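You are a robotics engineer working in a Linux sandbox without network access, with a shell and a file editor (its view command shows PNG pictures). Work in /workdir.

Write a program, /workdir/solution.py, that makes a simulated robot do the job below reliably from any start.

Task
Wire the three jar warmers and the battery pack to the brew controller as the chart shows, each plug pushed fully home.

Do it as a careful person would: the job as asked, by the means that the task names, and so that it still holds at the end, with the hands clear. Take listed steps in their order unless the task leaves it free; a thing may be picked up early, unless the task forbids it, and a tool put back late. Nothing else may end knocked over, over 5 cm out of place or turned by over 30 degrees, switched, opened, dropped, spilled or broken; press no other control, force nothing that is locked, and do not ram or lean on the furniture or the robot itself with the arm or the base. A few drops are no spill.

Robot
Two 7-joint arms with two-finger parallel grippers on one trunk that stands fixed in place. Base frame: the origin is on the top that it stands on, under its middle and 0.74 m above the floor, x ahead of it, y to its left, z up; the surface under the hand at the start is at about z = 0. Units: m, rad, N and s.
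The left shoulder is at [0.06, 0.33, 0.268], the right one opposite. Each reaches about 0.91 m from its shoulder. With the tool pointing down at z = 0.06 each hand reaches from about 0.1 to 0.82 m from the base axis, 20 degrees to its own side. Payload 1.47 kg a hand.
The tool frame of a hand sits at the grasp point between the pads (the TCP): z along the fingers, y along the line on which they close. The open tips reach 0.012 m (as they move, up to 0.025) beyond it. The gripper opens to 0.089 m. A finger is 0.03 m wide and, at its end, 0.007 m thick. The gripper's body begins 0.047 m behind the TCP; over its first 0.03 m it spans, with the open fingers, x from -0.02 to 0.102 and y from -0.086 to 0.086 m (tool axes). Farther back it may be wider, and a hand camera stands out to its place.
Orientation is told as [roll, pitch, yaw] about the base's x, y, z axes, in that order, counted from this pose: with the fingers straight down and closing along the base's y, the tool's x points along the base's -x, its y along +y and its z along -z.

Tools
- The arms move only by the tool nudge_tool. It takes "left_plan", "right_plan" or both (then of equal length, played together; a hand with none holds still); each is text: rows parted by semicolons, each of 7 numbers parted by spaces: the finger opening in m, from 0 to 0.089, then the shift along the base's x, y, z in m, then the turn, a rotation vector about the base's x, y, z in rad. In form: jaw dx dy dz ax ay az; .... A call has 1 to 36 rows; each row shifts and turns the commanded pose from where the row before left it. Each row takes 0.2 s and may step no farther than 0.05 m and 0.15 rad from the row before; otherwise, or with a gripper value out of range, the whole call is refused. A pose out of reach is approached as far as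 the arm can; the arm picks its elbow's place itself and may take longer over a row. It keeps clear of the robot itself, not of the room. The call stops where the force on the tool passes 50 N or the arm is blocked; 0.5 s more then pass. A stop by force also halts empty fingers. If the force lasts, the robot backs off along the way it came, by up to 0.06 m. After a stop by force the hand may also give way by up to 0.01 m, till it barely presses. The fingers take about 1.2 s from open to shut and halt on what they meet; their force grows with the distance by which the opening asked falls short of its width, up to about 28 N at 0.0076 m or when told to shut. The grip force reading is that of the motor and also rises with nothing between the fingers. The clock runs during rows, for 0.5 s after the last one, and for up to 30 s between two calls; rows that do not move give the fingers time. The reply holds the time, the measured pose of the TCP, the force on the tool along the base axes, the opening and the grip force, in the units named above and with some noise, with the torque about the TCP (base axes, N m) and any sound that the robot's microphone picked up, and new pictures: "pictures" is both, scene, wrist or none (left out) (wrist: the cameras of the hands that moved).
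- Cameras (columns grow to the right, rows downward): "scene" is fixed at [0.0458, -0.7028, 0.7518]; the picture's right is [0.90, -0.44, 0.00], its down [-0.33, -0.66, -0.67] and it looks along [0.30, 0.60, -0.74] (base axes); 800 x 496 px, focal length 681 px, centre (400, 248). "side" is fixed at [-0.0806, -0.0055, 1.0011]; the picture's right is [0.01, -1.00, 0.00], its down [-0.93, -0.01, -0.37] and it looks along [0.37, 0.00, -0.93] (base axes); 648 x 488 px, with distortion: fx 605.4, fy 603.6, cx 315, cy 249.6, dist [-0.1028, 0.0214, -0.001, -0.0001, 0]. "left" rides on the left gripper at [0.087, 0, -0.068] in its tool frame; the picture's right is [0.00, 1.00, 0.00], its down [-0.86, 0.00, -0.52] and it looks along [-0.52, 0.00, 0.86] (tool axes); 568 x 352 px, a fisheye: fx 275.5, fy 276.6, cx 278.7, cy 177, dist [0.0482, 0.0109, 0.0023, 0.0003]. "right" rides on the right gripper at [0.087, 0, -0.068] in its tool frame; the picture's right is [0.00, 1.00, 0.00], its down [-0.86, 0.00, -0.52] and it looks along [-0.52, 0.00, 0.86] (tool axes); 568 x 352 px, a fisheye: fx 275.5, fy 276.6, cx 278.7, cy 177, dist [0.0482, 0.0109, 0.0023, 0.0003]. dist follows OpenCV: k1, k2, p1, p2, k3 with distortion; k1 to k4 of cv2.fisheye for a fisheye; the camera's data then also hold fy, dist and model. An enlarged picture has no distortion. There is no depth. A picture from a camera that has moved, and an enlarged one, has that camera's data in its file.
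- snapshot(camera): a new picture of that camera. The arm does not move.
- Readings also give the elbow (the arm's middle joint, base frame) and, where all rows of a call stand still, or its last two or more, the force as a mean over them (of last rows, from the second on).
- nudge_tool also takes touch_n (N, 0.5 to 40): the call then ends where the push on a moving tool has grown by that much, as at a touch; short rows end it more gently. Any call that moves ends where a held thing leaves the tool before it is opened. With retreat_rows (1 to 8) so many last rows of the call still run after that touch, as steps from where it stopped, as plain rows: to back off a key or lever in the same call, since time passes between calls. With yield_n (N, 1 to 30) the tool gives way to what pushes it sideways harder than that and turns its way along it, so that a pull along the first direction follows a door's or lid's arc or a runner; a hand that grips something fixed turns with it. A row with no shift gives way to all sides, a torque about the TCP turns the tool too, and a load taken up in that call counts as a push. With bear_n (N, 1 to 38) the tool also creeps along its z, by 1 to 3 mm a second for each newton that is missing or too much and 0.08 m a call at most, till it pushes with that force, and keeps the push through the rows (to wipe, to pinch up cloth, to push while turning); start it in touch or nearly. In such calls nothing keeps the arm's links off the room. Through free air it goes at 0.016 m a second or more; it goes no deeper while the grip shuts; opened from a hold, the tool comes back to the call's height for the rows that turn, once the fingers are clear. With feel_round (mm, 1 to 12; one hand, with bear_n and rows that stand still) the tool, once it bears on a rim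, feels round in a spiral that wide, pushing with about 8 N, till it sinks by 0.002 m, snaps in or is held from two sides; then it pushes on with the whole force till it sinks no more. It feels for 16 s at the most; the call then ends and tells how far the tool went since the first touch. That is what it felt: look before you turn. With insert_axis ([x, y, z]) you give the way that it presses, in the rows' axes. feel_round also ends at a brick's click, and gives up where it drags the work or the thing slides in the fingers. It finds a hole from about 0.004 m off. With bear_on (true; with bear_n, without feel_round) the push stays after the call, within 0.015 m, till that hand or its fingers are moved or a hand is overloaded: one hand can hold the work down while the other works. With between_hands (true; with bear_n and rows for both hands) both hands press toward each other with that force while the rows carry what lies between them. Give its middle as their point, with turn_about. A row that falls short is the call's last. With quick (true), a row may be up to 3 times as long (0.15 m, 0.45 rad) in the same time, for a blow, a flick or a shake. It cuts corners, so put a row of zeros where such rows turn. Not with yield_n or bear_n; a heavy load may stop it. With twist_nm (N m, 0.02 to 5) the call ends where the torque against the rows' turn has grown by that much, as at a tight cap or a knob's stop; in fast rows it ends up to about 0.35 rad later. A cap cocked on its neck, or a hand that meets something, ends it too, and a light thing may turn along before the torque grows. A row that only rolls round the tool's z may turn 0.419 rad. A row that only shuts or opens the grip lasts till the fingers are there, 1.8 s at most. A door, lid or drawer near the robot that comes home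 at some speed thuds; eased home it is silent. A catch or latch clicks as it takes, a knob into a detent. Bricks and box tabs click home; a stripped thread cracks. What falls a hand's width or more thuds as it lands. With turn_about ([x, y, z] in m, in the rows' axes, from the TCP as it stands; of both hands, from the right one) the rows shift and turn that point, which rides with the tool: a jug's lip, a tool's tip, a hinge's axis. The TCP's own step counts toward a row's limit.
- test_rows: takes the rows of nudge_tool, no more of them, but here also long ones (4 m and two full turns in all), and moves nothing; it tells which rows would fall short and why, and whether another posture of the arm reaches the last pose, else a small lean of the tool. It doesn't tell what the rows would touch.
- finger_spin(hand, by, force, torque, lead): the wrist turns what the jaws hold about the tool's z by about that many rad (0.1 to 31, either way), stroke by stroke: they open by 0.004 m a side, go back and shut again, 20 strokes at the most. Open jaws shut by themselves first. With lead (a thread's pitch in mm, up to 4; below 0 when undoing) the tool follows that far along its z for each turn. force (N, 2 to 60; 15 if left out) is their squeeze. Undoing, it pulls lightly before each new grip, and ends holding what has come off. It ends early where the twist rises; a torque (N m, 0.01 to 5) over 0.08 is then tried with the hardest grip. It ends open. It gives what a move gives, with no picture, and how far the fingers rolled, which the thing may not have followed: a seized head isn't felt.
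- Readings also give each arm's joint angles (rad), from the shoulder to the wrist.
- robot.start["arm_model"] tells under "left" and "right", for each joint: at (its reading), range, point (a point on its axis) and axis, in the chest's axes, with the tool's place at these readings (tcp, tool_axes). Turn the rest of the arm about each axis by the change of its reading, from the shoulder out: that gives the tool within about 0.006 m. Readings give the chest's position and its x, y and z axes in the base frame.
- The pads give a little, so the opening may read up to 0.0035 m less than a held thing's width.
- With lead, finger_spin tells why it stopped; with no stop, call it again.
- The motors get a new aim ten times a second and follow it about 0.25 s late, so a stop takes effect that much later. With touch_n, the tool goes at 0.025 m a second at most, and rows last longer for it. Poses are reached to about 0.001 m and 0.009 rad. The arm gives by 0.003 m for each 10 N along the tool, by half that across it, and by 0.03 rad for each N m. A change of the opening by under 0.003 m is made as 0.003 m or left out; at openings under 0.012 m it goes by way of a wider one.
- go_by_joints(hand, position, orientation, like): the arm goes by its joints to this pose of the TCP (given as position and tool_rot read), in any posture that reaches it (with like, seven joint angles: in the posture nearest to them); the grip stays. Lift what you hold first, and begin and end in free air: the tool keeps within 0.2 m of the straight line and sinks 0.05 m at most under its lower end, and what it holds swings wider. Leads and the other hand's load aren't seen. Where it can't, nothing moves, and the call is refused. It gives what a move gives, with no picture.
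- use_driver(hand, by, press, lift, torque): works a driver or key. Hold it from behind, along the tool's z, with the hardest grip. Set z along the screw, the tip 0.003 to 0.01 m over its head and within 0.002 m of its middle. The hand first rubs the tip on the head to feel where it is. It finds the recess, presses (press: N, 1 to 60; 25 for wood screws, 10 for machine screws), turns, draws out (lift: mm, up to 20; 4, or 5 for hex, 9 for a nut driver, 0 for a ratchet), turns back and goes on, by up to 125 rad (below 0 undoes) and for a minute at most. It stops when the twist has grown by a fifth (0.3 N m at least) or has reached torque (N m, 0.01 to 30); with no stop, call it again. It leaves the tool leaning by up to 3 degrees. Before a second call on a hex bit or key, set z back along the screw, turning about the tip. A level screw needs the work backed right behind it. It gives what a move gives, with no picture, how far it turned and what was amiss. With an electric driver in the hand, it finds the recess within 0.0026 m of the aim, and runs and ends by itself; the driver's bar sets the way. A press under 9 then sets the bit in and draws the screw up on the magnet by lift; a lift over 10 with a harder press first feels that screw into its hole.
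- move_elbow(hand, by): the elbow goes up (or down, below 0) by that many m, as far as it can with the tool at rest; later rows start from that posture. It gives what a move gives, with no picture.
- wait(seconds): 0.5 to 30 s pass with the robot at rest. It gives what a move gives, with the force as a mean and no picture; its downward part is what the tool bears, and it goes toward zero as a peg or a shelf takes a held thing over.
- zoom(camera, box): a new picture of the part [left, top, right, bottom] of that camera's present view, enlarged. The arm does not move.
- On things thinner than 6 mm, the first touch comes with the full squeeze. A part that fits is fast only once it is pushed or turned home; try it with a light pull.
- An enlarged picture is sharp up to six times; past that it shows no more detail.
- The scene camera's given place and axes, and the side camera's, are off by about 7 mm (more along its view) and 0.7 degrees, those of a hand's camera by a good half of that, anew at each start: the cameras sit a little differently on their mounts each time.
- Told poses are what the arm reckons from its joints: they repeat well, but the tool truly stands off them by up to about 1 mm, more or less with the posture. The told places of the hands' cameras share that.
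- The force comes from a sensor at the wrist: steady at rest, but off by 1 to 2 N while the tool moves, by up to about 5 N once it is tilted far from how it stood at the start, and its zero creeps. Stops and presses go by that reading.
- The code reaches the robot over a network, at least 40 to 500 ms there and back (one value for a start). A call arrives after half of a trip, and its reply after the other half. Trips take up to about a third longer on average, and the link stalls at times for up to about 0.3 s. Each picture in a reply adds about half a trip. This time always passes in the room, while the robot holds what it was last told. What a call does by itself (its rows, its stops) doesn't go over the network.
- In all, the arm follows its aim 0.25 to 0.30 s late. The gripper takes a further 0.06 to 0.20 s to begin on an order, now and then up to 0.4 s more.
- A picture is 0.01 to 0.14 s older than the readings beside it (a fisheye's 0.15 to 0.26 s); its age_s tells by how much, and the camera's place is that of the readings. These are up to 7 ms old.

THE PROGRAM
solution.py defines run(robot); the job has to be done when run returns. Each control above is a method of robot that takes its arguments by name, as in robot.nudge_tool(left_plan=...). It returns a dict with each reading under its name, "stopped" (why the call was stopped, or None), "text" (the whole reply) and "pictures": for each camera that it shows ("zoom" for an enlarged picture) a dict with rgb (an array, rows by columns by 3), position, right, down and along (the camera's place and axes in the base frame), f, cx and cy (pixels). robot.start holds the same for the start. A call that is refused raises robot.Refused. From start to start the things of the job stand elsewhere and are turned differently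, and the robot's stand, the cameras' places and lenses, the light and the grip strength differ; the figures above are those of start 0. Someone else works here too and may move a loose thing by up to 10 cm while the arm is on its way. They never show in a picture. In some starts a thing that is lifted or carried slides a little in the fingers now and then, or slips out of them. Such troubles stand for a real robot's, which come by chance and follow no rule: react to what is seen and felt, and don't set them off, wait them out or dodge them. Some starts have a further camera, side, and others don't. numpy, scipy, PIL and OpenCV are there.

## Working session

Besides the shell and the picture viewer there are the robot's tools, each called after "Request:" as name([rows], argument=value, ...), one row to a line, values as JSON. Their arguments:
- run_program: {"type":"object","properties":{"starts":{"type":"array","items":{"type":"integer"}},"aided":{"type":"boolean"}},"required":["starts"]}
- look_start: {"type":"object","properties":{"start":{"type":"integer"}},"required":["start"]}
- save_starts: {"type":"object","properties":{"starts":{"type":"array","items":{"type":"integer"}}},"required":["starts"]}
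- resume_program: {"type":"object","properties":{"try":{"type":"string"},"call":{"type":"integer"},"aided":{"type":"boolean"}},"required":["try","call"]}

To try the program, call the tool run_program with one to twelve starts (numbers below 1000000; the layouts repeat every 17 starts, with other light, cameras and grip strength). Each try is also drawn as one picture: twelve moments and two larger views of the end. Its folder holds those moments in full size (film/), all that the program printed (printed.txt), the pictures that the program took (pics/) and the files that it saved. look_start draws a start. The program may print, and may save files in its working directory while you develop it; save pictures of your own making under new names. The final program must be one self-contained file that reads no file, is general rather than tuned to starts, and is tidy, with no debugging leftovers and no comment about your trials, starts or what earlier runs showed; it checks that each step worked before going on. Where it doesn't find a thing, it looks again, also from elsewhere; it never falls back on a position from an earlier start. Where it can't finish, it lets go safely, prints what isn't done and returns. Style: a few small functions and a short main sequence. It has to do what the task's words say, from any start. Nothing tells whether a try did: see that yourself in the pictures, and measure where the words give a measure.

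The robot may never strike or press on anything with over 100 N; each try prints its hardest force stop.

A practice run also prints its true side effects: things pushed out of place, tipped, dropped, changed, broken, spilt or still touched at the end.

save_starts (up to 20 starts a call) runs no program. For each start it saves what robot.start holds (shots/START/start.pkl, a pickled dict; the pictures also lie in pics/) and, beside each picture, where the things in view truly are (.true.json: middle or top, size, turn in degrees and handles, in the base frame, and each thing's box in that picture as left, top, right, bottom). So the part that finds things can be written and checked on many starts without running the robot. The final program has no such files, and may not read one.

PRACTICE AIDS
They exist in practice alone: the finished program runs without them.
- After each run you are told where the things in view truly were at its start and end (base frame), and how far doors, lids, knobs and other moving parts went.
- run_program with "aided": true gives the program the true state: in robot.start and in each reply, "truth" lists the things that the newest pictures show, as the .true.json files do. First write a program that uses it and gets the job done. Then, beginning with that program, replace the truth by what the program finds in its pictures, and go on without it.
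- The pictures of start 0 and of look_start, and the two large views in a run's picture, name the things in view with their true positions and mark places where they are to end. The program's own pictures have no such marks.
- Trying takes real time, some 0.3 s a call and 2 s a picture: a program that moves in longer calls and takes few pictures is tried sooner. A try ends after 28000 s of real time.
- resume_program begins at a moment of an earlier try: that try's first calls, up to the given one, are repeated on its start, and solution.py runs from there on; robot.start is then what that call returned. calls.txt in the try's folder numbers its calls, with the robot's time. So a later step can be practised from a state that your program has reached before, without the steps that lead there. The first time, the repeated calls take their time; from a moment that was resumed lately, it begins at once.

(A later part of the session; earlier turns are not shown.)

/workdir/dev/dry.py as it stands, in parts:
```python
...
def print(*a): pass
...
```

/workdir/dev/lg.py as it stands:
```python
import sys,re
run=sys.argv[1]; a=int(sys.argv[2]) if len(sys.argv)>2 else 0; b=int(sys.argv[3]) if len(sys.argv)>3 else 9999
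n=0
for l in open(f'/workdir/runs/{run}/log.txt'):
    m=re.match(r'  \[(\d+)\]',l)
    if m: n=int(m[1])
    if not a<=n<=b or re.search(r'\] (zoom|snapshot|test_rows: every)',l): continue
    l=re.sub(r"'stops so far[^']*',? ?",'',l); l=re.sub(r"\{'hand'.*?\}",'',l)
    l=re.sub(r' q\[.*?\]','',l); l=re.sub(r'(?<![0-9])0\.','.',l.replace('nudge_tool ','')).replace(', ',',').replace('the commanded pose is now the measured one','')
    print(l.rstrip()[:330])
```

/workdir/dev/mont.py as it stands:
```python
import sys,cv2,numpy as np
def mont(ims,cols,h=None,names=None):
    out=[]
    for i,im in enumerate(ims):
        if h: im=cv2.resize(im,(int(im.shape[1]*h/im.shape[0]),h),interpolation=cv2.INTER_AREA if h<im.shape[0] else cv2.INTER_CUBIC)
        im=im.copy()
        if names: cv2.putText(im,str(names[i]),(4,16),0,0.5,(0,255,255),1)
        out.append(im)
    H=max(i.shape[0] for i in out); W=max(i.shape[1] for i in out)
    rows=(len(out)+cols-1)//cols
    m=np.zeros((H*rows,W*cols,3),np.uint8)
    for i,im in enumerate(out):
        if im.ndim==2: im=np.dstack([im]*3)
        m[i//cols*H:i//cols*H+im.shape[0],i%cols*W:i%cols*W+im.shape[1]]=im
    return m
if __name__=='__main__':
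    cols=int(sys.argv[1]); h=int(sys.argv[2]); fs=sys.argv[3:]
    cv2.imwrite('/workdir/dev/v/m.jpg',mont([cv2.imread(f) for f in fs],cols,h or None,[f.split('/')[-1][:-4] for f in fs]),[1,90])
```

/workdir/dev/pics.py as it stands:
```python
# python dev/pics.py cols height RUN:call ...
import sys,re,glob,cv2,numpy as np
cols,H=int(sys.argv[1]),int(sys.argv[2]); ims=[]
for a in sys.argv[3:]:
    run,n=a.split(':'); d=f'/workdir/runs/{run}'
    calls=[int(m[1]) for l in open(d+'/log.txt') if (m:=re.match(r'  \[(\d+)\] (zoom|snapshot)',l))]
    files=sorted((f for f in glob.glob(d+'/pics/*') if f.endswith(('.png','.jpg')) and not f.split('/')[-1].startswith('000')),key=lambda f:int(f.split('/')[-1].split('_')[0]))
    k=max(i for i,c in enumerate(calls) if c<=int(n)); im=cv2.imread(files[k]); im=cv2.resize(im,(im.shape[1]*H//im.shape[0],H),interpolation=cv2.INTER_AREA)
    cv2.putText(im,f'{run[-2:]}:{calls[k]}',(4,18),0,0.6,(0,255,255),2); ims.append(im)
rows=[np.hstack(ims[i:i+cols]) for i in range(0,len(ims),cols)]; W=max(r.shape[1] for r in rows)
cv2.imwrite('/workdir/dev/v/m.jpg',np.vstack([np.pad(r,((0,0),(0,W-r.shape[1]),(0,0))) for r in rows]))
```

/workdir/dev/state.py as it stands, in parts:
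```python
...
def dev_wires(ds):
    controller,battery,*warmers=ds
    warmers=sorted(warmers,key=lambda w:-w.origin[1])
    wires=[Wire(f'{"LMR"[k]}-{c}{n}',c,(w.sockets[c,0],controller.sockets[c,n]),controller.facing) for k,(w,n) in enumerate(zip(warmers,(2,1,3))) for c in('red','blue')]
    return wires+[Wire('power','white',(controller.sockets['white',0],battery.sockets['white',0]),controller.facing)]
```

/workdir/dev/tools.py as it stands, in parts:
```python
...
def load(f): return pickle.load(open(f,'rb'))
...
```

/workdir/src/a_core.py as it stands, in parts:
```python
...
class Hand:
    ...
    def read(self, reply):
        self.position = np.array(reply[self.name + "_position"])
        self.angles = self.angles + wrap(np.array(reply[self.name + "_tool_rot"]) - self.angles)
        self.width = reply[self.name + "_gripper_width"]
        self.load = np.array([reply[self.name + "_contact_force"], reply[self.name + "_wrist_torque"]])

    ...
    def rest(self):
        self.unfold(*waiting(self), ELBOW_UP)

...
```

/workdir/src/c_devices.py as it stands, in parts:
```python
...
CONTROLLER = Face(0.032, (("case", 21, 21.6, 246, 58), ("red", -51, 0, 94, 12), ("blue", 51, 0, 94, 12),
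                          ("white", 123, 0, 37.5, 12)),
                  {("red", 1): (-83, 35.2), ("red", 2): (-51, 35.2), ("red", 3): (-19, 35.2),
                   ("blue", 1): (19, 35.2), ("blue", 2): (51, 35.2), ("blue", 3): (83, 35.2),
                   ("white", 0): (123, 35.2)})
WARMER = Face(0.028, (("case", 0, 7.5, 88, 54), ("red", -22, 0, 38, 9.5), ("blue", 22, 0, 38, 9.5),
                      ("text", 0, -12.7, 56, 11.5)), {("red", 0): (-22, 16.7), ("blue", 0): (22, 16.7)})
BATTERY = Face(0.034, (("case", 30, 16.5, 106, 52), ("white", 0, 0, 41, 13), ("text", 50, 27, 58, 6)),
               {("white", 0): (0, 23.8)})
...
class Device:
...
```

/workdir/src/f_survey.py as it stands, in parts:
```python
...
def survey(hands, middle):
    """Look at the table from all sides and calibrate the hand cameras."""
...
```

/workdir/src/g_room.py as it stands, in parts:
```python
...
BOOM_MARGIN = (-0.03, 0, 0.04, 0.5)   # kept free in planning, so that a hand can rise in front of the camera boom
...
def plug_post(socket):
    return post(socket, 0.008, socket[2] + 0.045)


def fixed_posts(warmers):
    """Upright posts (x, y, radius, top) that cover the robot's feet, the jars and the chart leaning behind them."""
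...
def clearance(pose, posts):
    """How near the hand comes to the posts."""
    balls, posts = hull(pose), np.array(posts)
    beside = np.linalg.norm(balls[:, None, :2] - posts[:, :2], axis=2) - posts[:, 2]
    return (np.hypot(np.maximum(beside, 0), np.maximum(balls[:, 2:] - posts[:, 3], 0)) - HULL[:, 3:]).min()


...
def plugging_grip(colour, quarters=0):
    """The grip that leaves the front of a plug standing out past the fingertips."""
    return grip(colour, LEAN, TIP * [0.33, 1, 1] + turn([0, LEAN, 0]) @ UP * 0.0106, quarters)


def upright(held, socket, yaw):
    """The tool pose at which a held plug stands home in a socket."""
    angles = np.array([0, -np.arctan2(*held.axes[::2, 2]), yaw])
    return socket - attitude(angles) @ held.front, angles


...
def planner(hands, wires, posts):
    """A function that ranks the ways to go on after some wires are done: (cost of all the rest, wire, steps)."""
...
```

View /workdir/dev/v/m.jpg

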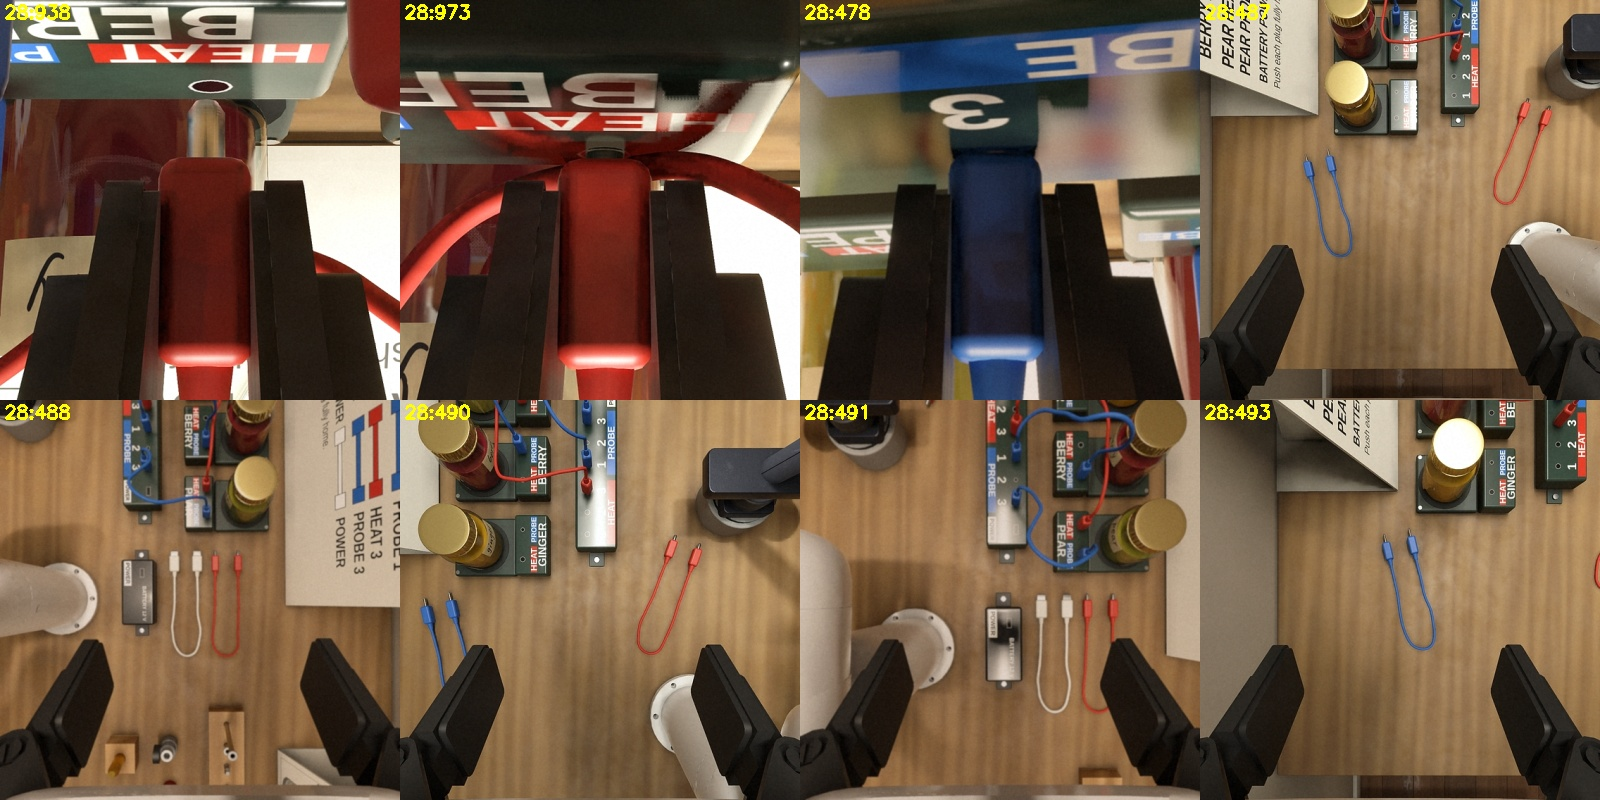

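```bash
cd /workdir/dev; cat off.py picof.py; python lg.py 035_start128 938 975 | cut -c1-170
```

```text
import sys,glob,json,os,time,pickle
sys.path.insert(0,'/workdir/dev')
from mont import mont
for f in sorted(glob.glob("/workdir/src/[a-y]*.py")): exec(compile(open(f).read(),f,'exec'))
np.set_printoptions(precision=4,suppress=True,linewidth=200)
def pic(f):
    f=f.replace('.png','').replace('.json','')
    d=json.load(open(f+'.json')); d={k:(np.array(v) if isinstance(v,list) else v) for k,v in d.items()}
    d['rgb']=cv2.imread(f+'.png')[:,:,::-1].copy(); return d
def zooms(run): return [pic(f) for f in sorted(glob.glob(f'/workdir/runs/{run}*/pics/*_zoom.png'))]
def show(ims,cols,h=None,names=None,rgb=True):
    ims=[(np.clip(i,0,255).astype(np.uint8) if i.dtype!=bool else i.astype(np.uint8)*255) for i in ims]
    ims=[(np.dstack([i]*3) if i.ndim==2 else i[:,:,::-1]).copy() for i in ims]
    cv2.imwrite('/workdir/dev/v/m.jpg',mont(ims,cols,h,names),[1,90])
def draw(view,plug,im=None,col=(255,255,0),k=1):
    im=np.clip(view.rgb,0,255).astype(np.uint8) if im is None else im
    at,rim=plug.outline(view)
    for p in at[rim]: cv2.circle(im,tuple(np.round((p+0.5)*k-0.5).astype(int).tolist()),1,col,-1)
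    a,b=[tuple(np.round((view.pixels(plug.along(d))+0.5)*k-0.5).astype(int).tolist()) for d in (0,PIN[plug.colour])]
    cv2.line(im,a,b,(0,255,0),1); return im
def crop(view,plug,size=0.07,out=280):
    c=view.pixels(plug.along(-0.012)); h=size/2*view.focal[0]/np.linalg.norm(plug.front-view.origin); k=out/2/h
    im=cv2.warpAffine(np.clip(view.rgb,0,255).astype(np.uint8),np.array([[k,0,out/2-k*c[0]],[0,k,out/2-k*c[1]]]),(out,out),flags=cv2.INTER_CUBIC)
    at,rim=plug.outline(view)
    T=lambda p: tuple(np.round((p-c)*k+out/2).astype(int).tolist())
    for p in at[rim]: cv2.circle(im,T(p),1,(255,255,0),-1)
    cv2.line(im,T(view.pixels(plug.front)),T(view.pixels(plug.along(PIN[plug.colour]))),(0,255,0),1)
    return im

def run7(s):
    own=np.array([0,1,0,0,0,0,1,1,0,1,0,1]); M=pickle.load(open('/workdir/dev/mounts7.pkl','rb'))[s]
    z=zooms(f'007_start{s}')
    va=[View(p,M[o]) for p,o in zip(z,own)]
    G=[balance([v for i,v in enumerate(va) if own[i]==h and i not in(4,5)]) for h in (0,1)]
    return [View(p,M[o],G[o]) for p,o in zip(z,own)],G
def run9(s,name='009'):
    S=pickle.load(open(f'/workdir/runs/{name}_start{s}/survey.pkl','rb')); z=zooms(f'{name}_start{s}')
    own=[0,1]*6+[0]*(len(z)-16)+[0,1,0,1]
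    ds=[Device(f,*d) for f,d in zip((CONTROLLER,BATTERY,WARMER,WARMER,WARMER),S['devices'])]
    return [View(p,S['mounts'][o],S['gains'][o]) for p,o in zip(z,own)],ds,S
import glob,re
def picof(run):
    """call number -> picture file"""
    calls=[int(m[1]) for l in open(f'/workdir/runs/{run}/log.txt') if (m:=re.match(r'  \[(\d+)\] (zoom|snapshot)',l))]
    files=[f for f in sorted(glob.glob(f'/workdir/runs/{run}/pics/*.png'),key=lambda f:int(f.split('/')[-1].split('_')[0])) if not f.split('/')[-1].startswith('000_')]
    return dict(zip(calls,files))
if __name__=='__main__':
    import sys,cv2
    from mont import mont
    P=picof(sys.argv[1]); cs=[int(c) for c in sys.argv[4:]]
    cv2.imwrite('/workdir/dev/v/m.jpg',mont([cv2.imread(P[c]) for c in cs],int(sys.argv[2]),int(sys.argv[3]),cs),[1,90])
GRIP hover left red call 938 width .0127 truth None ('front-socket',[.1,-.2,20.8])
  [939] t=2003.0 L p[.276,-.0279,.0731] r[-.004,-.723,.005] f[1.5,1.9,3.1] m[-.12,.14,-.13] w.0127/28.1 {'touch_n': 7} ["stopped in row 11 (left hand): the force on the t
  level [-.0265 -.0001  .0044]
  [940] t=2004.8 L p[.2742,-.0282,.0751] r[.004,-.733,-.002] f[1.3,1.7,1.8] m[-.12,.06,-.12] w.0127/27.5 {'touch_n': 15}
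  [941] t=2007.2 L p[.3105,-.0276,.0753] r[.003,-.736,.003] f[-.7,1.2,-.7] m[-.12,-.11,-.11] w.0127/28.1 {'touch_n': 15}
  [942] t=2008.8 L p[.3017,-.0288,.0754] r[.003,-.728,.006] f[.9,.3,-.5] m[-.03,-.01,-.04] w.0127/27.8 {'touch_n': 15}
  [943] t=2012.0 L p[.302,-.0277,.0664] r[-.004,-.728,.005] f[.7,.4,-.6] m[-.1,-.02,-.08] w.0127/27.9 {'touch_n': 7} ["stopped in row 12 (left hand): the force on the too
  touched [-.0003  .0001 -.0022]
  pushed [-.0003  .0001 -.0022] [ .5 -.7 -.3] .05675295495899352 -.728 False
  [944] t=2013.2 L p[.302,-.0278,.0664] r[-.002,-.728,.005] f[-1.1,2.7,5.8] m[-.03,-.05,-.07] w.0127/27.9
  pushed [-.0003  .0001 -.0022] [-1.3  1.6  6.1] .03464083187767597 -.728 False
  [945] t=2014.4 L p[.3017,-.0278,.0656] r[-.003,-.73,.007] f[-1.3,2.1,9.5] m[-.02,-.03,-.05] w.0127/27.8
  pushed [-.0005  .0001 -.003 ] [-1.5  1.   9.8] .09466521014676506 -.7299999999999998 False
  [946] t=2015.7 L p[.3018,-.028,.0645] r[-.004,-.732,.009] f[-2.9,3.2,14.4] m[.02,-.13,-.04] w.0127/28.4
  pushed [-.0003 -.0001 -.0041] [-3.1  2.1 14.7] -.006888653827348637 -.7319999999999999 False
  [947] t=2016.9 L p[.3018,-.0276,.0635] r[-.005,-.733,.007] f[-1.5,3.7,17.4] m[.03,-.19,-.03] w.0127/27.5
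  pushed [-.0002  .0002 -.005 ] [-1.7  2.6 17.7] .031261819349777745 -.7330000000000002 False
  [948] t=2018.1 L p[.3018,-.0275,.063] r[-.008,-.735,.009] f[-1.8,3.6,21.3] m[.04,-.28,-.05] w.0127/27.8
  pushed [-.0002  .0002 -.0055] [-2.   2.5 21.6] -.018229551918586814 -.735 False
  [949] t=2019.3 L p[.3015,-.0277,.0622] r[-.009,-.738,.009] f[-2.9,4.8,26.5] m[.1,-.36,-.02] w.0127/28.5
  pushed [-.0003 -.     -.0063] [-3.1  3.7 26.8] -.07189491628341038 -.7380000000000001 False
  [950] t=2020.6 L p[.3013,-.0277,.0618] r[-.012,-.742,.012] f[-1.1,3.6,28.1] m[.09,-.48,-.02] w.0127/27.8
  pushed [-.0004 -.0001 -.0066] [-1.3  2.5 28.4] -.09163344267009575 -.7420000000000002 False
  [951] t=2021.9 L p[.3014,-.0279,.0614] r[-.009,-.745,.01] f[-1.2,3.8,30.8] m[.15,-.58,-.04] w.0132/28.1  ['heard: snap']
  pushed [-.0001 -.0002 -.007 ] [-1.4  2.7 31.1] -.1554204006294144 -.745 True
  [952] t=2023.0 L p[.3015,-.0276,.0617] r[-.015,-.742,.01] f[2.5,-1.5,15.5] m[-.06,-.48,-.09] w.0132/28.1 {'touch_n': 40}
  [953] t=2024.0 L p[.3016,-.0276,.0619] r[-.014,-.738,.009] f[2.9,-1.4,10.9] m[-.09,-.41,-.1] w.0132/27.9 {'touch_n': 40}
  [954] t=2025.0 L p[.3016,-.0277,.0619] r[-.014,-.736,.009] f[3.6,-2.2,7.6] m[-.13,-.38,-.1] w.0132/27.8 {'touch_n': 40}
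  [955] t=2026.1 L p[.3017,-.0277,.062] r[-.011,-.733,.005] f[2.0,-.8,6.4] m[-.11,-.21,-.09] w.0132/28.2 {'touch_n': 40}
  [956] t=2027.2 L p[.3017,-.0277,.0621] r[-.011,-.731,.005] f[2.1,-1.7,3.2] m[-.11,-.25,-.08] w.0132/27.4 {'touch_n': 40}
  [957] t=2028.2 L p[.3018,-.0277,.0621] r[-.011,-.731,.005] f[2.5,-1.6,3.4] m[-.11,-.21,-.07] w.0132/27.4 {'touch_n': 40}
  [958] t=2029.2 L p[.3018,-.0278,.0621] r[-.007,-.732,.003] f[1.5,.0,4.1] m[-.07,-.23,-.07] w.0132/28.4 {'touch_n': 40}
  [959] t=2030.3 L p[.3018,-.0278,.0622] r[-.007,-.732,.003] f[2.3,-.7,1.4] m[-.09,-.22,-.08] w.0127/27.8 {'touch_n': 40}
  [960] t=2031.5 L p[.3015,-.0271,.0611] r[-.01,-.731,.005] f[.8,-1.1,-.2] m[-.11,-.12,-.07] w.0189/.1
  [961] t=2032.9 L p[.3015,-.027,.0611] r[-.009,-.731,.005] f[.8,-.9,.0] m[-.12,-.09,-.08] w.0189/.1
  [962] t=2034.5 L p[.3015,-.0271,.0621] r[-.01,-.729,.005] f[.4,-.3,.0] m[-.12,-.06,-.08] w.0132/28.1
  pushed [-.0007  .0005 -.0065] [-.4  .6  . ] .013398387684065413 -.729 True
  [963] t=2035.7 L p[.3014,-.0271,.0621] r[-.012,-.731,.007] f[-1.1,.8,8.3] m[-.06,-.11,-.07] w.0127/27.6
  pushed [-.0007  .0004 -.0065] [-1.9  1.7  8.3] .009328942761845585 -.7309999999999998 True
  [964] t=2037.0 L p[.3012,-.0271,.0621] r[-.012,-.737,.01] f[-.6,2.1,13.8] m[-.04,-.21,-.06] w.0127/27.4
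  pushed [-.0007  .0005 -.0064] [-1.4  3.  13.8] .00544194246223836 -.737 True
  [965] t=2038.2 L p[.3012,-.0271,.062] r[-.016,-.738,.012] f[-.8,1.9,18.5] m[-.03,-.26,-.05] w.0127/27.7
  pushed [-.0006  .0003 -.0065] [-1.6  2.8 18.5] .010210025800164418 -.7379999999999999 True
  [966] t=2039.4 L p[.301,-.0271,.0616] r[-.019,-.744,.016] f[-2.2,2.4,26.3] m[.0,-.34,-.04] w.0132/27.7
  pushed [-.0006  .0003 -.0068] [-3.   3.3 26.3] -.017107004599813604 -.7440000000000001 True
  [967] t=2040.5 L p[.3011,-.0271,.0616] r[-.019,-.742,.014] f[.7,-.9,14.5] m[-.13,-.26,-.08] w.0132/28.0 {'touch_n': 40}
  [968] t=2041.5 L p[.3011,-.027,.0616] r[-.021,-.74,.014] f[3.9,-3.2,7.7] m[-.19,-.28,-.11] w.0132/27.2 {'touch_n': 40}
  [969] t=2042.5 L p[.3012,-.027,.0617] r[-.021,-.738,.01] f[2.6,-3.6,5.2] m[-.21,-.24,-.11] w.0132/28.3 {'touch_n': 40}
  [970] t=2043.5 L p[.3013,-.027,.0617] r[-.017,-.737,.009] f[2.7,-3.0,3.2] m[-.2,-.17,-.1] w.0132/27.7 {'touch_n': 40}
  [971] t=2044.5 L p[.3013,-.0271,.0617] r[-.017,-.737,.009] f[2.4,-2.7,3.2] m[-.2,-.19,-.12] w.0132/27.8 {'touch_n': 40}
  [972] t=2045.6 L p[.3014,-.0271,.0618] r[-.016,-.733,.007] f[.9,-2.9,1.1] m[-.2,-.12,-.11] w.0132/28.1 {'touch_n': 40}
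  eased [-.0006  .0003 -.0067] [ .1 -2.   1.1] .29742717057712476
GRIP pressed left red call 973 width .0132 truth None ('front-socket',[-.7,.4,2.3])
  [974] t=2047.9 L p[.3016,-.0274,.0618] r[-.018,-.733,.007] f[.6,-.8,-.4] m[-.12,-.09,-.07] w.0189/.0
  [975] t=2049.9 L p[.3011,-.0258,.11] r[-.007,-.729,.007] f[-.2,.9,-1.0] m[-.1,-.08,-.07] w.0189/.1
```

```bash
cd /workdir/dev; cat > t32.py <<'E'
# spring-back table for run prefix
import sys,re,glob,numpy as np
def nums(s): return [float(x) for x in re.findall(r'-?\d+\.\d*(?:e[-+]?\d+)?',s)]
R=[]
for d in sorted(glob.glob(f'/workdir/runs/{sys.argv[1]}*')):
    cur=None
    for l in open(d+'/log.txt'):
        if l.startswith('GRIP hover'):
            m=re.match(r'GRIP hover (\w+) (\w+) call (\d+)',l); cur=dict(run=d[-3:],hand=m[1][0],col=m[2][0],call=int(m[3]),back=[],E=[],dep=[],phase=None,snapF=None)
        if cur is None: continue
        if m:=re.match(r'  \[(\d+)\] t=\S+ nudge_tool [LR] p\[(.*?)\] r\[(.*?)\] f\[(.*?)\].* w([\d.]+)/([-\d.]+)',l):
            p,r,f=nums(m[2]),nums(m[3]),nums(m[4]); z=p[2]
            if cur['phase']=='push' and "'touch_n': 40" in l: cur['phase']='ease'; cur['z0']=cur['z']; cur['p0']=cur['pitch']
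            if cur['phase']=='ease' and "'touch_n': 40" not in l: cur['back'].append(round((cur['z']-cur['z0']-0.012*(cur['pitch']-cur['p0'])*0)*1000,1)); cur['phase']=None
            cur['z']=z; cur['pitch']=r[1]
        if l.startswith('  level'): cur['level']=nums(l)[2]*1000
        if l.startswith('  pushed'):
            v=nums(l); cur['phase']='push'; cur['last']=v[2]*1000
            if 'True' in l and cur['snapF'] is None: cur['snapF']=round(v[5])
            if not cur['back']: cur['d1']=v[2]*1000
        if l.startswith('  eased'):
            cur['E'].append(round(float(l.split()[-1]),2))
            if cur['phase']=='ease': cur['back'].append(round((cur['z']-cur['z0'])*1000,1)); cur['phase']=None
        if l.startswith(('GRIP pressed','GRIP jammed')):
            cur['ok']='pressed' in l; cur['end']=int(re.search(r'call (\d+)',l)[1]); R.append(cur); cur=None
pin=dict(r=9,b=14,w=9)
for c in sorted(R,key=lambda c:-(c['back'] or [0])[0]):
    c['depth']=c['level']-c.get('d1',0)-pin[c['col']]
for c in sorted(R,key=lambda c:-(c['back'] or [0])[0])[:int(sys.argv[2])]:
    print(c['run'],c['call'],c['end'],c['hand'],c['col'],'OK ' if c['ok'] else 'JAM','back',c['back'],'E',c['E'],'lvl %.1f'%c['level'],'depth %.1f'%c['depth'],'snapF',c['snapF'])
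import collections
print(sorted(collections.Counter(c['back'][0] for c in R if c['back'] and c['ok']).items()))
print(sorted(collections.Counter(round(c['depth']*2)/2 for c in R if c['back'] and c['ok'] and c['back'][0]<0.35).items()))
E
python t32.py 035 36
```

```text
129 872 944 r r OK  back [1.0, 0.2, 0.5, 0.2] E [0.48, 0.66, 0.29] lvl -1.8 depth -0.1 snapF 31
140 755 827 r r OK  back [0.9, 0.4, 0.4, 0.6] E [1.15, 0.97, 0.24] lvl -0.8 depth -0.5 snapF 32
128 938 973 l r OK  back [0.8, 0.2] E [0.3] lvl 4.4 depth 2.4 snapF 31
130 897 978 r r JAM back [0.8, 0.7, 0.6, 0.9] E [0.86, 0.83, 1.19] lvl 0.4 depth 0.8 snapF 24
130 1139 1214 r r OK  back [0.8, 0.6, 0.2, 0.1] E [1.72, 0.72, 0.27] lvl -1.5 depth -0.9 snapF 28
140 514 580 r r JAM back [0.8, 0.5, 0.8, 0.7] E [0.51, 0.48, 0.58] lvl 0.1 depth 0.2 snapF 26
128 611 650 l r OK  back [0.4, 0.2] E [0.29] lvl 1.8 depth 0.9 snapF 17
128 984 1024 r r OK  back [0.4, 0.2] E [0.31] lvl -0.0 depth 0.3 snapF 16
130 713 754 r b OK  back [0.4, 0.2] E [0.2] lvl -1.8 depth 0.0 snapF 10
131 739 782 l b OK  back [0.4, 0.2] E [0.39] lvl 0.4 depth -0.1 snapF 9
131 893 932 l r OK  back [0.4, 0.1] E [0.27] lvl 0.7 depth 0.4 snapF 13
133 304 332 r w OK  back [0.4, 0.3] E [0.32] lvl -0.3 depth 0.1 snapF 8
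139 273 300 r r OK  back [0.4, 0.1] E [0.11] lvl 1.1 depth 0.5 snapF 10
139 866 921 r r OK  back [0.4, 0.2, 0.1] E [0.46, 0.07] lvl 1.5 depth 0.6 snapF 18
140 838 872 l r OK  back [0.4, 0.2] E [0.3] lvl -0.9 depth 0.5 snapF 11
142 1218 1246 r w OK  back [0.4, 0.4] E [0.25] lvl -0.6 depth -0.2 snapF 12
128 127 160 r b OK  back [0.3, 0.3] E [0.19] lvl 0.5 depth 0.3 snapF 11
128 222 263 l r OK  back [0.3, 0.0] E [0.37] lvl 0.8 depth 0.3 snapF 14
128 274 301 r r OK  back [0.3, 0.1] E [-0.02] lvl 1.4 depth 0.2 snapF 1
129 140 196 r r OK  back [0.3, 0.4, 0.1] E [0.76, 0.2] lvl -2.4 depth 0.2 snapF 11
129 769 810 l b OK  back [0.3, 0.2] E [-0.18] lvl -0.2 depth 0.0 snapF 17
131 283 314 r b OK  back [0.3, 0.2] E [0.22] lvl 0.4 depth -0.1 snapF 9
133 455 485 r b OK  back [0.3, 0.1] E [0.11] lvl -1.1 depth -0.1 snapF 13
133 861 897 r b OK  back [0.3, 0.2] E [0.32] lvl 0.6 depth 0.2 snapF 16
137 304 350 r b OK  back [0.3, 0.2, 0.2] E [0.49, 0.24] lvl -0.6 depth 0.1 snapF 17
137 465 501 r r OK  back [0.3, 0.4] E [0.31] lvl -0.2 depth 0.7 snapF 8
137 1024 1094 l r JAM back [0.3, 0.4, 0.2, 0.2] E [0.75, 0.44, 0.55] lvl 0.4 depth 0.3 snapF 28
137 1097 1165 l r JAM back [0.3, 0.2, 0.2, 0.5] E [0.42, 0.57, 0.4] lvl 2.5 depth 0.8 snapF 8
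137 1168 1219 l r OK  back [0.3, 0.3, 0.3] E [0.5, 0.2] lvl 2.8 depth 0.8 snapF 9
139 130 161 r b OK  back [0.3, 0.2] E [0.22] lvl -0.2 depth 0.0 snapF 0
139 417 447 r b OK  back [0.3, 0.1] E [-0.14] lvl 0.8 depth 0.1 snapF 12
140 80 115 l r OK  back [0.3, 0.2] E [0.31] lvl -1.1 depth 0.3 snapF 16
140 268 305 r b OK  back [0.3, 0.1] E [0.35] lvl 0.0 depth -0.1 snapF 14
140 413 452 l b OK  back [0.3, 0.2] E [0.2] lvl -1.6 depth 0.0 snapF 16
140 1141 1189 r b OK  back [0.3, 0.1, 0.1] E [0.53, -0.03] lvl -0.6 depth 0.1 snapF 15
140 1285 1323 l w OK  back [0.3, 0.2] E [0.25] lvl -0.6 depth -0.1 snapF 17
[(0.0, 13), (0.1, 60), (0.2, 46), (0.3, 28), (0.4, 10), (0.8, 2), (0.9, 1), (1.0, 1)]
[(-1.5, 1), (-0.5, 14), (0.0, 75), (0.5, 47), (1.0, 7), (2.0, 1), (2.5, 1), (5.5, 1)]
```

```bash
cd /workdir/dev; python t32.py 035 400 | grep -E "^(141|142) " | grep " r OK\| r JAM"; grep "^WIRE" ../runs/035_start141/log.txt ../runs/035_start142/log.txt | grep "red lead 2"; python t32.py 035 400 | awk '{ if ($NF>=20) print }'
```

```text
141 128 184 r r OK  back [0.3, 0.1, 0.1] E [0.47, 0.05] lvl 0.7 depth 0.6 snapF 12
142 80 116 l r OK  back [0.3, 0.2] E [0.06] lvl 0.1 depth 0.9 snapF 20
142 437 508 r r OK  back [0.3, 0.1, 0.4, 0.2] E [0.46, 0.45, 0.3] lvl -1.4 depth 0.6 snapF 13
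141 462 505 r r OK  back [0.2, 0.1, 0.1] E [0.54, 0.37] lvl 0.7 depth 0.5 snapF 17
141 954 997 r r OK  back [0.2, 0.3] E [0.26] lvl -0.0 depth 0.2 snapF 21
141 1008 1038 l r OK  back [0.2, 0.2] E [0.23] lvl 1.0 depth 0.3 snapF 8
142 127 169 r r OK  back [0.2, 0.1] E [0.06] lvl -1.6 depth 0.5 snapF 16
142 389 426 l r OK  back [0.1, 0.1] E [0.19] lvl -0.8 depth 0.5 snapF 16
142 977 1034 r r OK  back [0.1, 0.2, 0.2] E [1.27, 0.24] lvl 4.6 depth 5.4 snapF 32
142 1045 1074 l r OK  back [0.1, 0.1] E [0.25] lvl -0.6 depth 0.5 snapF 10
141 80 117 l r OK  back [0.0, 0.1] E [0.2] lvl 1.5 depth 0.6 snapF 10
141 409 451 l r OK  back [0.0, 0.1] E [0.09] lvl 1.3 depth 0.5 snapF 12
141 900 914 r r JAM back [] E [] lvl 0.4 depth -0.9 snapF None
141 925 943 r r JAM back [] E [] lvl 0.7 depth -0.9 snapF None
142 884 901 r r JAM back [] E [] lvl -1.1 depth -0.9 snapF None
142 912 934 r r JAM back [] E [] lvl 3.2 depth 3.5 snapF None
142 945 966 r r JAM back [] E [] lvl 4.6 depth 4.9 snapF None
../runs/035_start141/log.txt:WIRE red lead 2 [('right', 0, 0), ('left', 0, 0)] picker left call 836
../runs/035_start142/log.txt:WIRE red lead 2 [('right', 0, 0), ('left', 0, 0)] picker right call 842
129 872 944 r r OK  back [1.0, 0.2, 0.5, 0.2] E [0.48, 0.66, 0.29] lvl -1.8 depth -0.1 snapF 31
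140 755 827 r r OK  back [0.9, 0.4, 0.4, 0.6] E [1.15, 0.97, 0.24] lvl -0.8 depth -0.5 snapF 32
128 938 973 l r OK  back [0.8, 0.2] E [0.3] lvl 4.4 depth 2.4 snapF 31
130 897 978 r r JAM back [0.8, 0.7, 0.6, 0.9] E [0.86, 0.83, 1.19] lvl 0.4 depth 0.8 snapF 24
130 1139 1214 r r OK  back [0.8, 0.6, 0.2, 0.1] E [1.72, 0.72, 0.27] lvl -1.5 depth -0.9 snapF 28
140 514 580 r r JAM back [0.8, 0.5, 0.8, 0.7] E [0.51, 0.48, 0.58] lvl 0.1 depth 0.2 snapF 26
137 1024 1094 l r JAM back [0.3, 0.4, 0.2, 0.2] E [0.75, 0.44, 0.55] lvl 0.4 depth 0.3 snapF 28
142 80 116 l r OK  back [0.3, 0.2] E [0.06] lvl 0.1 depth 0.9 snapF 20
132 723 767 r b OK  back [0.2, 0.1] E [0.12] lvl 0.3 depth 0.1 snapF 20
132 778 824 l b OK  back [0.2, 0.1] E [0.26] lvl 0.3 depth -0.1 snapF 20
140 1334 1372 r w OK  back [0.2, 0.2, 0.3] E [1.38, 0.24] lvl -3.2 depth -1.4 snapF 32
141 954 997 r r OK  back [0.2, 0.3] E [0.26] lvl -0.0 depth 0.2 snapF 21
128 444 478 r b OK  back [0.1, 0.1] E [0.12] lvl -0.9 depth -0.1 snapF 23
137 952 1013 r r OK  back [0.1, 0.1, 0.1] E [1.03, 0.07] lvl 1.8 depth 0.4 snapF 25
141 620 653 r b OK  back [0.1, 0.1] E [-0.02] lvl -0.5 depth -0.2 snapF 20
142 977 1034 r r OK  back [0.1, 0.2, 0.2] E [1.27, 0.24] lvl 4.6 depth 5.4 snapF 32
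130 871 886 r r JAM back [] E [] lvl 0.5 depth -0.3 snapF None
130 983 1004 r r JAM back [] E [] lvl 2.0 depth 2.5 snapF None
130 1025 1044 r r JAM back [] E [] lvl 1.5 depth -4.4 snapF None
130 1055 1076 r r JAM back [] E [] lvl -1.0 depth -1.3 snapF None
130 1113 1128 r r JAM back [] E [] lvl -1.3 depth -1.3 snapF None
137 895 911 r r JAM back [] E [] lvl 1.3 depth -1.1 snapF None
137 922 941 r r JAM back [] E [] lvl 1.4 depth -0.6 snapF None
140 583 600 r r JAM back [] E [] lvl 0.7 depth -0.6 snapF None
140 611 630 r r JAM back [] E [] lvl 1.3 depth 0.0 snapF None
140 641 658 r r JAM back [] E [] lvl 2.3 depth 0.4 snapF None
140 669 689 r r JAM back [] E [] lvl 0.1 depth -1.0 snapF None
140 700 718 r r JAM back [] E [] lvl 1.1 depth 0.0 snapF None
141 900 914 r r JAM back [] E [] lvl 0.4 depth -0.9 snapF None
141 925 943 r r JAM back [] E [] lvl 0.7 depth -0.9 snapF None
142 884 901 r r JAM back [] E [] lvl -1.1 depth -0.9 snapF None
142 912 934 r r JAM back [] E [] lvl 3.2 depth 3.5 snapF None
142 945 966 r r JAM back [] E [] lvl 4.6 depth 4.9 snapF None
143 545 559 l r JAM back [] E [] lvl 1.9 depth -0.6 snapF None
```

```bash
cd /workdir/dev; python pics.py 5 320 035_start129:944 035_start140:827 035_start141:997 035_start142:1034 035_start130:1214 035_start137:1013 035_start137:1094 035_start137:1219 035_start140:1372 035_start140:580 035_start131:932 035_start131:782 035_start133:332 035_start142:116 035_start139:921
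```

```text
(no output)
```

View /workdir/dev/v/m.jpg

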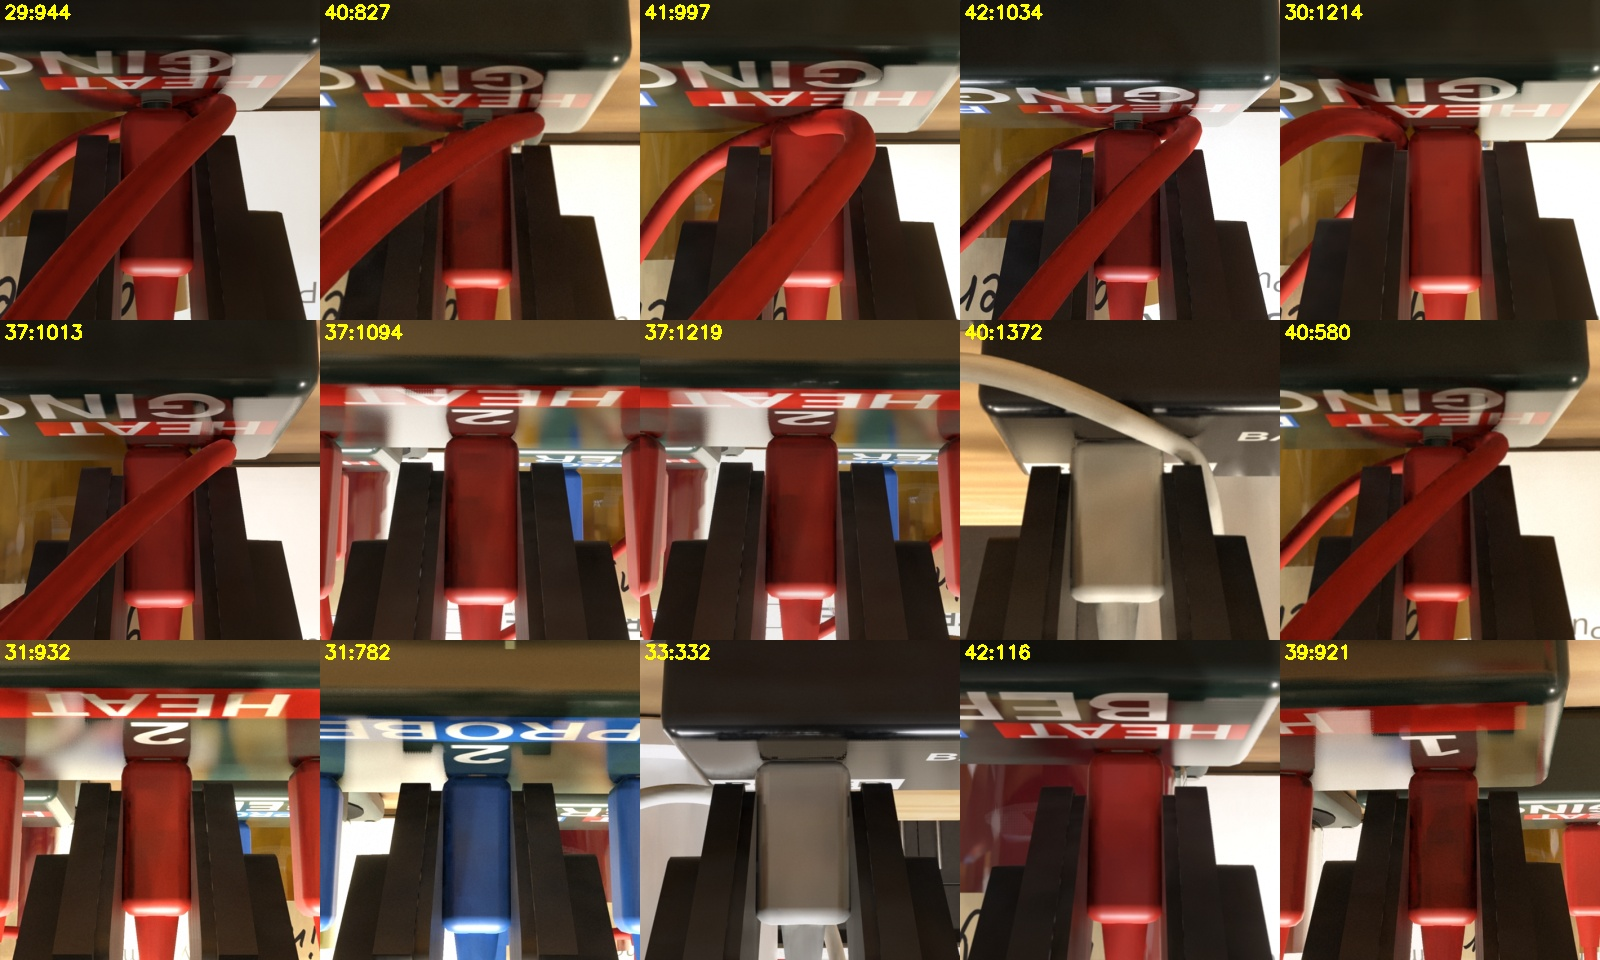

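```bash
cd /workdir/dev; python t30.py > /tmp/legs.txt; cat > t33.py <<'E'
import re,glob,collections,numpy as np
legs={l.split()[0]:l.split()[1:] for l in open('/tmp/legs.txt')}
T=collections.defaultdict(list)
for d in sorted(glob.glob('/workdir/runs/03[25]*')):
    k=-1; A=[]
    for l in open(d+'/log.txt'):
        if l.startswith('WIRE'): k+=1; A.append([])
        if l.startswith('ANGLES') and A: A[-1].append(int(np.degrees(float(l.strip()[8:-1].split()[-1]))))
    for lab,a in zip(legs[d[-3:]],A):
        if lab[0]!='p': T[lab[2:]].append(tuple(a[:3]))
for k,v in sorted(T.items()): print(k,v)
E
python t33.py
```

```text
Ll:? [(10, 8)]
Ll:bad [(11, 16), (5, 4), (7, 0), (13, 15), (13, 17), (6, 3), (10, 10), (9, 7), (13, 17), (9, 3), (10, 8), (9, 19), (12, 12), (14, 8), (8, 9), (9, 7), (8, 7), (13, 10), (11, 14), (9, 7), (7, -11, -11), (9, 14), (12, 7), (6, 11), (10, 10), (14, 23), (12, 16), (9, 13), (7, 8), (10, 6), (13, 20), (8, 9), (15, 13), (8, 15), (8, 10), (11, 7), (13, 7), (7, 6), (9, 4), (12, 10), (12, 16), (8, 11), (11, 8), (4, 8)]
Ll:good [(-11, 17), (-3, 47), (-13, 30), (-12, 39), (-2, 31), (-3, 49), (-14, 37), (-13, 39), (-12, 36), (-12, 36, 35), (-13, 51), (0, 39), (-13, 40), (-2, 31), (0, 39), (-16, 42), (0, 45), (2, 22), (-14, 42), (1, 35, 32), (-11, 39), (0, 16), (0, 19), (1, 29), (0, 50), (-20, 28), (-12, 45), (-13, 30), (-13, 45), (-12, 33), (-12, 45), (-13, 45), (-12, 37), (-12, 43), (-14, 32), (-12, 42), (-1, 37), (0, 18), (-1, 40), (2, 25), (-1, 32), (-12, 45), (-10, 32), (1, 19), (-9, 43), (-2, 34), (0, 36)]
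Lr:bad [(-13, -8, 55), (-12, -11, 54)]
Lr:good [(13, -25, 32), (13, -34, 31)]
Rl:bad [(6, 0, -54)]
Rl:good [(-1, 15, -32)]
Rr:bad [(-12, -9), (-13, -5), (-12, -6), (-12, -12), (-14, -7), (-9, -10), (-13, -11, -10), (-11, -10), (-14, -13), (-12, -6, -6)]
Rr:good [(10, -28), (4, -14), (3, -11), (3, -32), (4, -12), (12, -41), (1, -10), (14, -28), (12, -16), (1, -32), (0, -7), (2, -13), (0, -9), (0, -33), (12, -13), (0, -34), (0, -13), (2, -15), (1, -11), (4, -8), (4, -14), (12, -16), (0, -8), (0, -11), (1, -34), (2, -18), (12, -15), (1, -16), (1, -7), (2, -9), (11, -13), (12, -34), (0, -34), (0, -8)]
```

```bash
cd /workdir/dev; cat t29.py; cat > t34.py <<'E'
import sys,re,pickle,types
from off import *
exec(open('state.py').read().split('def dev_wires')[1].join(['def dev_wires','']))
hands=[types.SimpleNamespace(name=n,side=s) for n,s in(('left',1),('right',-1))]
class H:
    def __init__(s,n,k): s.name,s.side=n,k
hands=[H('left',1),H('right',-1)]
for run in sys.argv[2:]:
    S=pickle.load(open(f'/workdir/runs/{run}/survey.pkl','rb')); ds=[Device(f,*x) for f,x in zip((CONTROLLER,BATTERY,WARMER,WARMER,WARMER),S['devices'])]
    W=dev_wires(ds); nm={w:(w.name[2]+w.name[-1] if w.name!='power' else 'p') for w in W}; by={v:k for k,v in nm.items()}
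    posts=fixed_posts(ds[2:]); rank=planner(hands,W,posts+[BOOM_MARGIN])
    for order in ['best']+sys.argv[1].split('/'):
        done=frozenset(); out=[]; P=list(posts); tot=None
        for k in range(7):
            opts=rank(done)
            if order!='best': opts=[o for o in opts if o[1] is by[order.split(',')[k]]]
            c,w,st=opts[0]; rest=rank(done|{w}); own=c-(rest[0][0] if rest else 0); tot=(tot or 0)+own
            s=nm[w]
            for x in st:
                s+=f" {x.hand.name[0]}{np.degrees(x.yaw):.0f}:{clearance(upright(plugging_grip(w.colour),x.socket,x.yaw),P)*1000:.0f}"; P.append(plug_post(x.socket))
            out.append(s+f' ({own:.1f})'); done|={w}
        print(run[-3:],'%.1f'%tot,' | '.join(out))
E
python t34.py r1,b1,r3,b3,b2,r2,p/b1,r1,r3,b3,b2,r2,p/b1,r3,r2,r1,b3,b2,p 035_start128 035_start139 035_start133 035_start131 035_start140
```

```text
from off import *
from fake import FH
exec(open('state.py').read())
for d in sorted(glob.glob('/workdir/runs/032*')):
    S=pickle.load(open(d+'/survey.pkl','rb')); ds=[Device(f,*x) for f,x in zip((CONTROLLER,BATTERY,WARMER,WARMER,WARMER),S['devices'])]
    wires=dev_wires(ds); c=ds[0]; row=c.sockets['red',1]-c.sockets['white',0]
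    for w in wires: w.facing=np.arctan2(-row[0],row[1])
    P=fixed_posts(ds[2:]); rank=planner([FH(1),FH(-1)],wires,P+[BOOM_MARGIN]); done=frozenset(); out=[]
    while rank(done):
        _,w,how=rank(done)[0]; st=P+[plug_post(s) for x in done for s in x.sockets]
        out.append(w.name[2]+w.name[-1]+how[0].hand.name[0].upper()+('' if how[0].socket is w.sockets[0] else '*')+'('+','.join(f"{round(np.degrees(s.yaw))}/{round(1000*clearance(upright(plugging_grip(w.colour),s.socket,s.yaw),st))}" for s in how)+')'); done|={w}
    print(d[-3:],ds[0].origin[:2].round(2),round(rank(frozenset())[0][0],1),' '.join(out))
128 14.7 b1 l0:12 r10:18 (2.4) | r3 l0:12 r-30:13 (1.1) | b3 l0:13 r-10:17 (0.6) | b2 r0:13 l0:3 (1.0) | r2 r0:13 l-15:4 (1.2) | r1 l0:11 r-5:3 (3.7) | p l0:5 r-180:58 (4.7)
128 15.1 r1 l0:13 r-10:22 (0.5) | b1 l0:12 r10:18 (2.4) | r3 l0:12 r-25:6 (1.2) | b3 l0:13 r-10:17 (0.6) | b2 r5:11 l0:3 (2.1) | r2 r0:13 l-15:-0 (3.6) | p l0:5 r-180:58 (4.7)
128 15.1 b1 l0:12 r10:18 (2.4) | r1 l0:12 r-10:22 (0.5) | r3 l0:12 r-25:6 (1.2) | b3 l0:13 r-10:17 (0.6) | b2 r5:11 l0:3 (2.1) | r2 r0:13 l-15:-0 (3.6) | p l0:5 r-180:58 (4.7)
128 15.8 b1 l0:12 r10:18 (2.4) | r3 l0:12 r-30:13 (1.1) | r2 r0:13 l-15:4 (1.2) | r1 l0:11 r-5:3 (1.8) | b3 l0:13 r-10:17 (0.6) | b2 r0:8 l0:3 (4.0) | p l0:5 r-180:58 (4.7)
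139 14.9 r1 l0:13 r-10:24 (0.5) | b1 l0:13 r10:18 (2.4) | r3 l0:13 r-25:6 (1.2) | b3 l0:12 r-10:17 (0.6) | b2 r5:12 l0:3 (2.0) | r2 r0:12 l-15:-0 (3.4) | p l0:5 r-180:58 (4.7)
139 14.9 r1 l0:13 r-10:24 (0.5) | b1 l0:13 r10:18 (2.4) | r3 l0:13 r-25:6 (1.2) | b3 l0:12 r-10:17 (0.6) | b2 r5:12 l0:3 (2.0) | r2 r0:12 l-15:-0 (3.4) | p l0:5 r-180:58 (4.7)
139 15.9 b1 l0:13 r10:18 (2.4) | r1 l0:12 r-10:24 (1.5) | r3 l0:13 r-25:6 (1.2) | b3 l0:12 r-10:17 (0.6) | b2 r5:12 l0:3 (2.0) | r2 r0:12 l-15:-0 (3.4) | p l0:5 r-180:58 (4.7)
139 17.6 b1 l0:13 r10:18 (2.4) | r3 l0:13 r-30:13 (1.1) | r2 r0:12 l-15:4 (1.2) | r1 l0:11 r-5:3 (3.6) | b3 l0:12 r-10:17 (0.6) | b2 r0:8 l0:3 (3.9) | p l0:5 r-180:58 (4.7)
133 17.4 r1 l0:12 r10:17 (0.6) | p l270:44 r-180:63 (6.9) | b3 l-30:5 r-45:14 (1.9) | b1 l0:13 r-20:28 (2.4) | b2 r5:13 l-10:2 (2.1) | r3 l-15:3 r-10:9 (2.5) | r2 r0:12 l0:3 (1.2)
133 41.1 r1 l0:12 r10:17 (0.6) | b1 l0:13 r-20:28 (2.4) | r3 l-15:13 r-10:9 (1.1) | b3 l-25:-0 r-45:4 (4.4) | b2 r5:13 l-10:2 (2.1) | r2 r0:12 l0:3 (1.2) | p l270:-20 r-180:57 (29.4)
133 42.1 b1 l0:13 r-20:28 (2.4) | r1 l0:12 r10:17 (1.6) | r3 l-15:13 r-10:9 (1.1) | b3 l-25:-0 r-45:4 (4.4) | b2 r5:13 l-10:2 (2.1) | r2 r0:12 l0:3 (1.2) | p l270:-20 r-180:57 (29.4)
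133 46.1 b1 l0:13 r-20:28 (2.4) | r3 l-15:13 r-10:9 (1.1) | r2 r0:12 l0:3 (1.2) | r1 l0:12 r10:2 (3.7) | b3 l-25:-0 r-45:4 (4.4) | b2 r0:9 l-10:2 (4.0) | p l270:-20 r-180:57 (29.4)
131 11.9 r1 l0:12 r0:86 (0.4) | b1 l0:13 r0:49 (2.3) | r3 l0:12 r0:9 (0.9) | b3 l0:13 r-5:21 (0.5) | b2 r0:8 l0:3 (2.1) | r2 r0:13 l0:3 (1.1) | p l0:10 r-180:58 (4.5)
131 11.9 r1 l0:12 r0:86 (0.4) | b1 l0:13 r0:49 (2.3) | r3 l0:12 r0:9 (0.9) | b3 l0:13 r-5:21 (0.5) | b2 r0:8 l0:3 (2.1) | r2 r0:13 l0:3 (1.1) | p l0:10 r-180:58 (4.5)
131 11.9 b1 l0:13 r0:76 (2.3) | r1 l0:12 r0:50 (0.4) | r3 l0:12 r0:9 (0.9) | b3 l0:13 r-5:21 (0.5) | b2 r0:8 l0:3 (2.1) | r2 r0:13 l0:3 (1.1) | p l0:10 r-180:58 (4.5)
131 15.1 b1 l0:13 r0:76 (2.3) | r3 l0:12 r0:9 (0.9) | r2 r0:13 l0:3 (1.1) | r1 l0:11 r0:3 (1.8) | b3 l0:13 r-5:21 (0.5) | b2 r0:8 l0:3 (4.0) | p l0:10 r-180:58 (4.5)
140 14.7 b1 l0:12 r10:19 (2.4) | r3 l0:12 r-30:12 (1.1) | b3 l0:13 r-10:16 (0.6) | b2 r0:13 l0:2 (1.0) | r2 r0:12 l-15:4 (1.2) | r1 l0:12 r-5:3 (3.7) | p l0:6 r-180:57 (4.7)
140 15.3 r1 l0:13 r-10:21 (0.5) | b1 l0:12 r10:19 (2.4) | r3 l0:12 r-25:6 (1.3) | b3 l0:13 r-10:16 (0.6) | b2 r5:12 l0:2 (2.1) | r2 r0:12 l-15:-0 (3.8) | p l0:6 r-180:57 (4.7)
140 15.3 b1 l0:12 r10:19 (2.4) | r1 l0:13 r-10:21 (0.5) | r3 l0:12 r-25:6 (1.3) | b3 l0:13 r-10:16 (0.6) | b2 r5:12 l0:2 (2.1) | r2 r0:12 l-15:-0 (3.8) | p l0:6 r-180:57 (4.7)
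140 15.8 b1 l0:12 r10:19 (2.4) | r3 l0:12 r-30:12 (1.1) | r2 r0:12 l-15:4 (1.2) | r1 l0:12 r-5:3 (1.9) | b3 l0:13 r-10:16 (0.6) | b2 r0:9 l0:2 (4.0) | p l0:6 r-180:57 (4.7)
```

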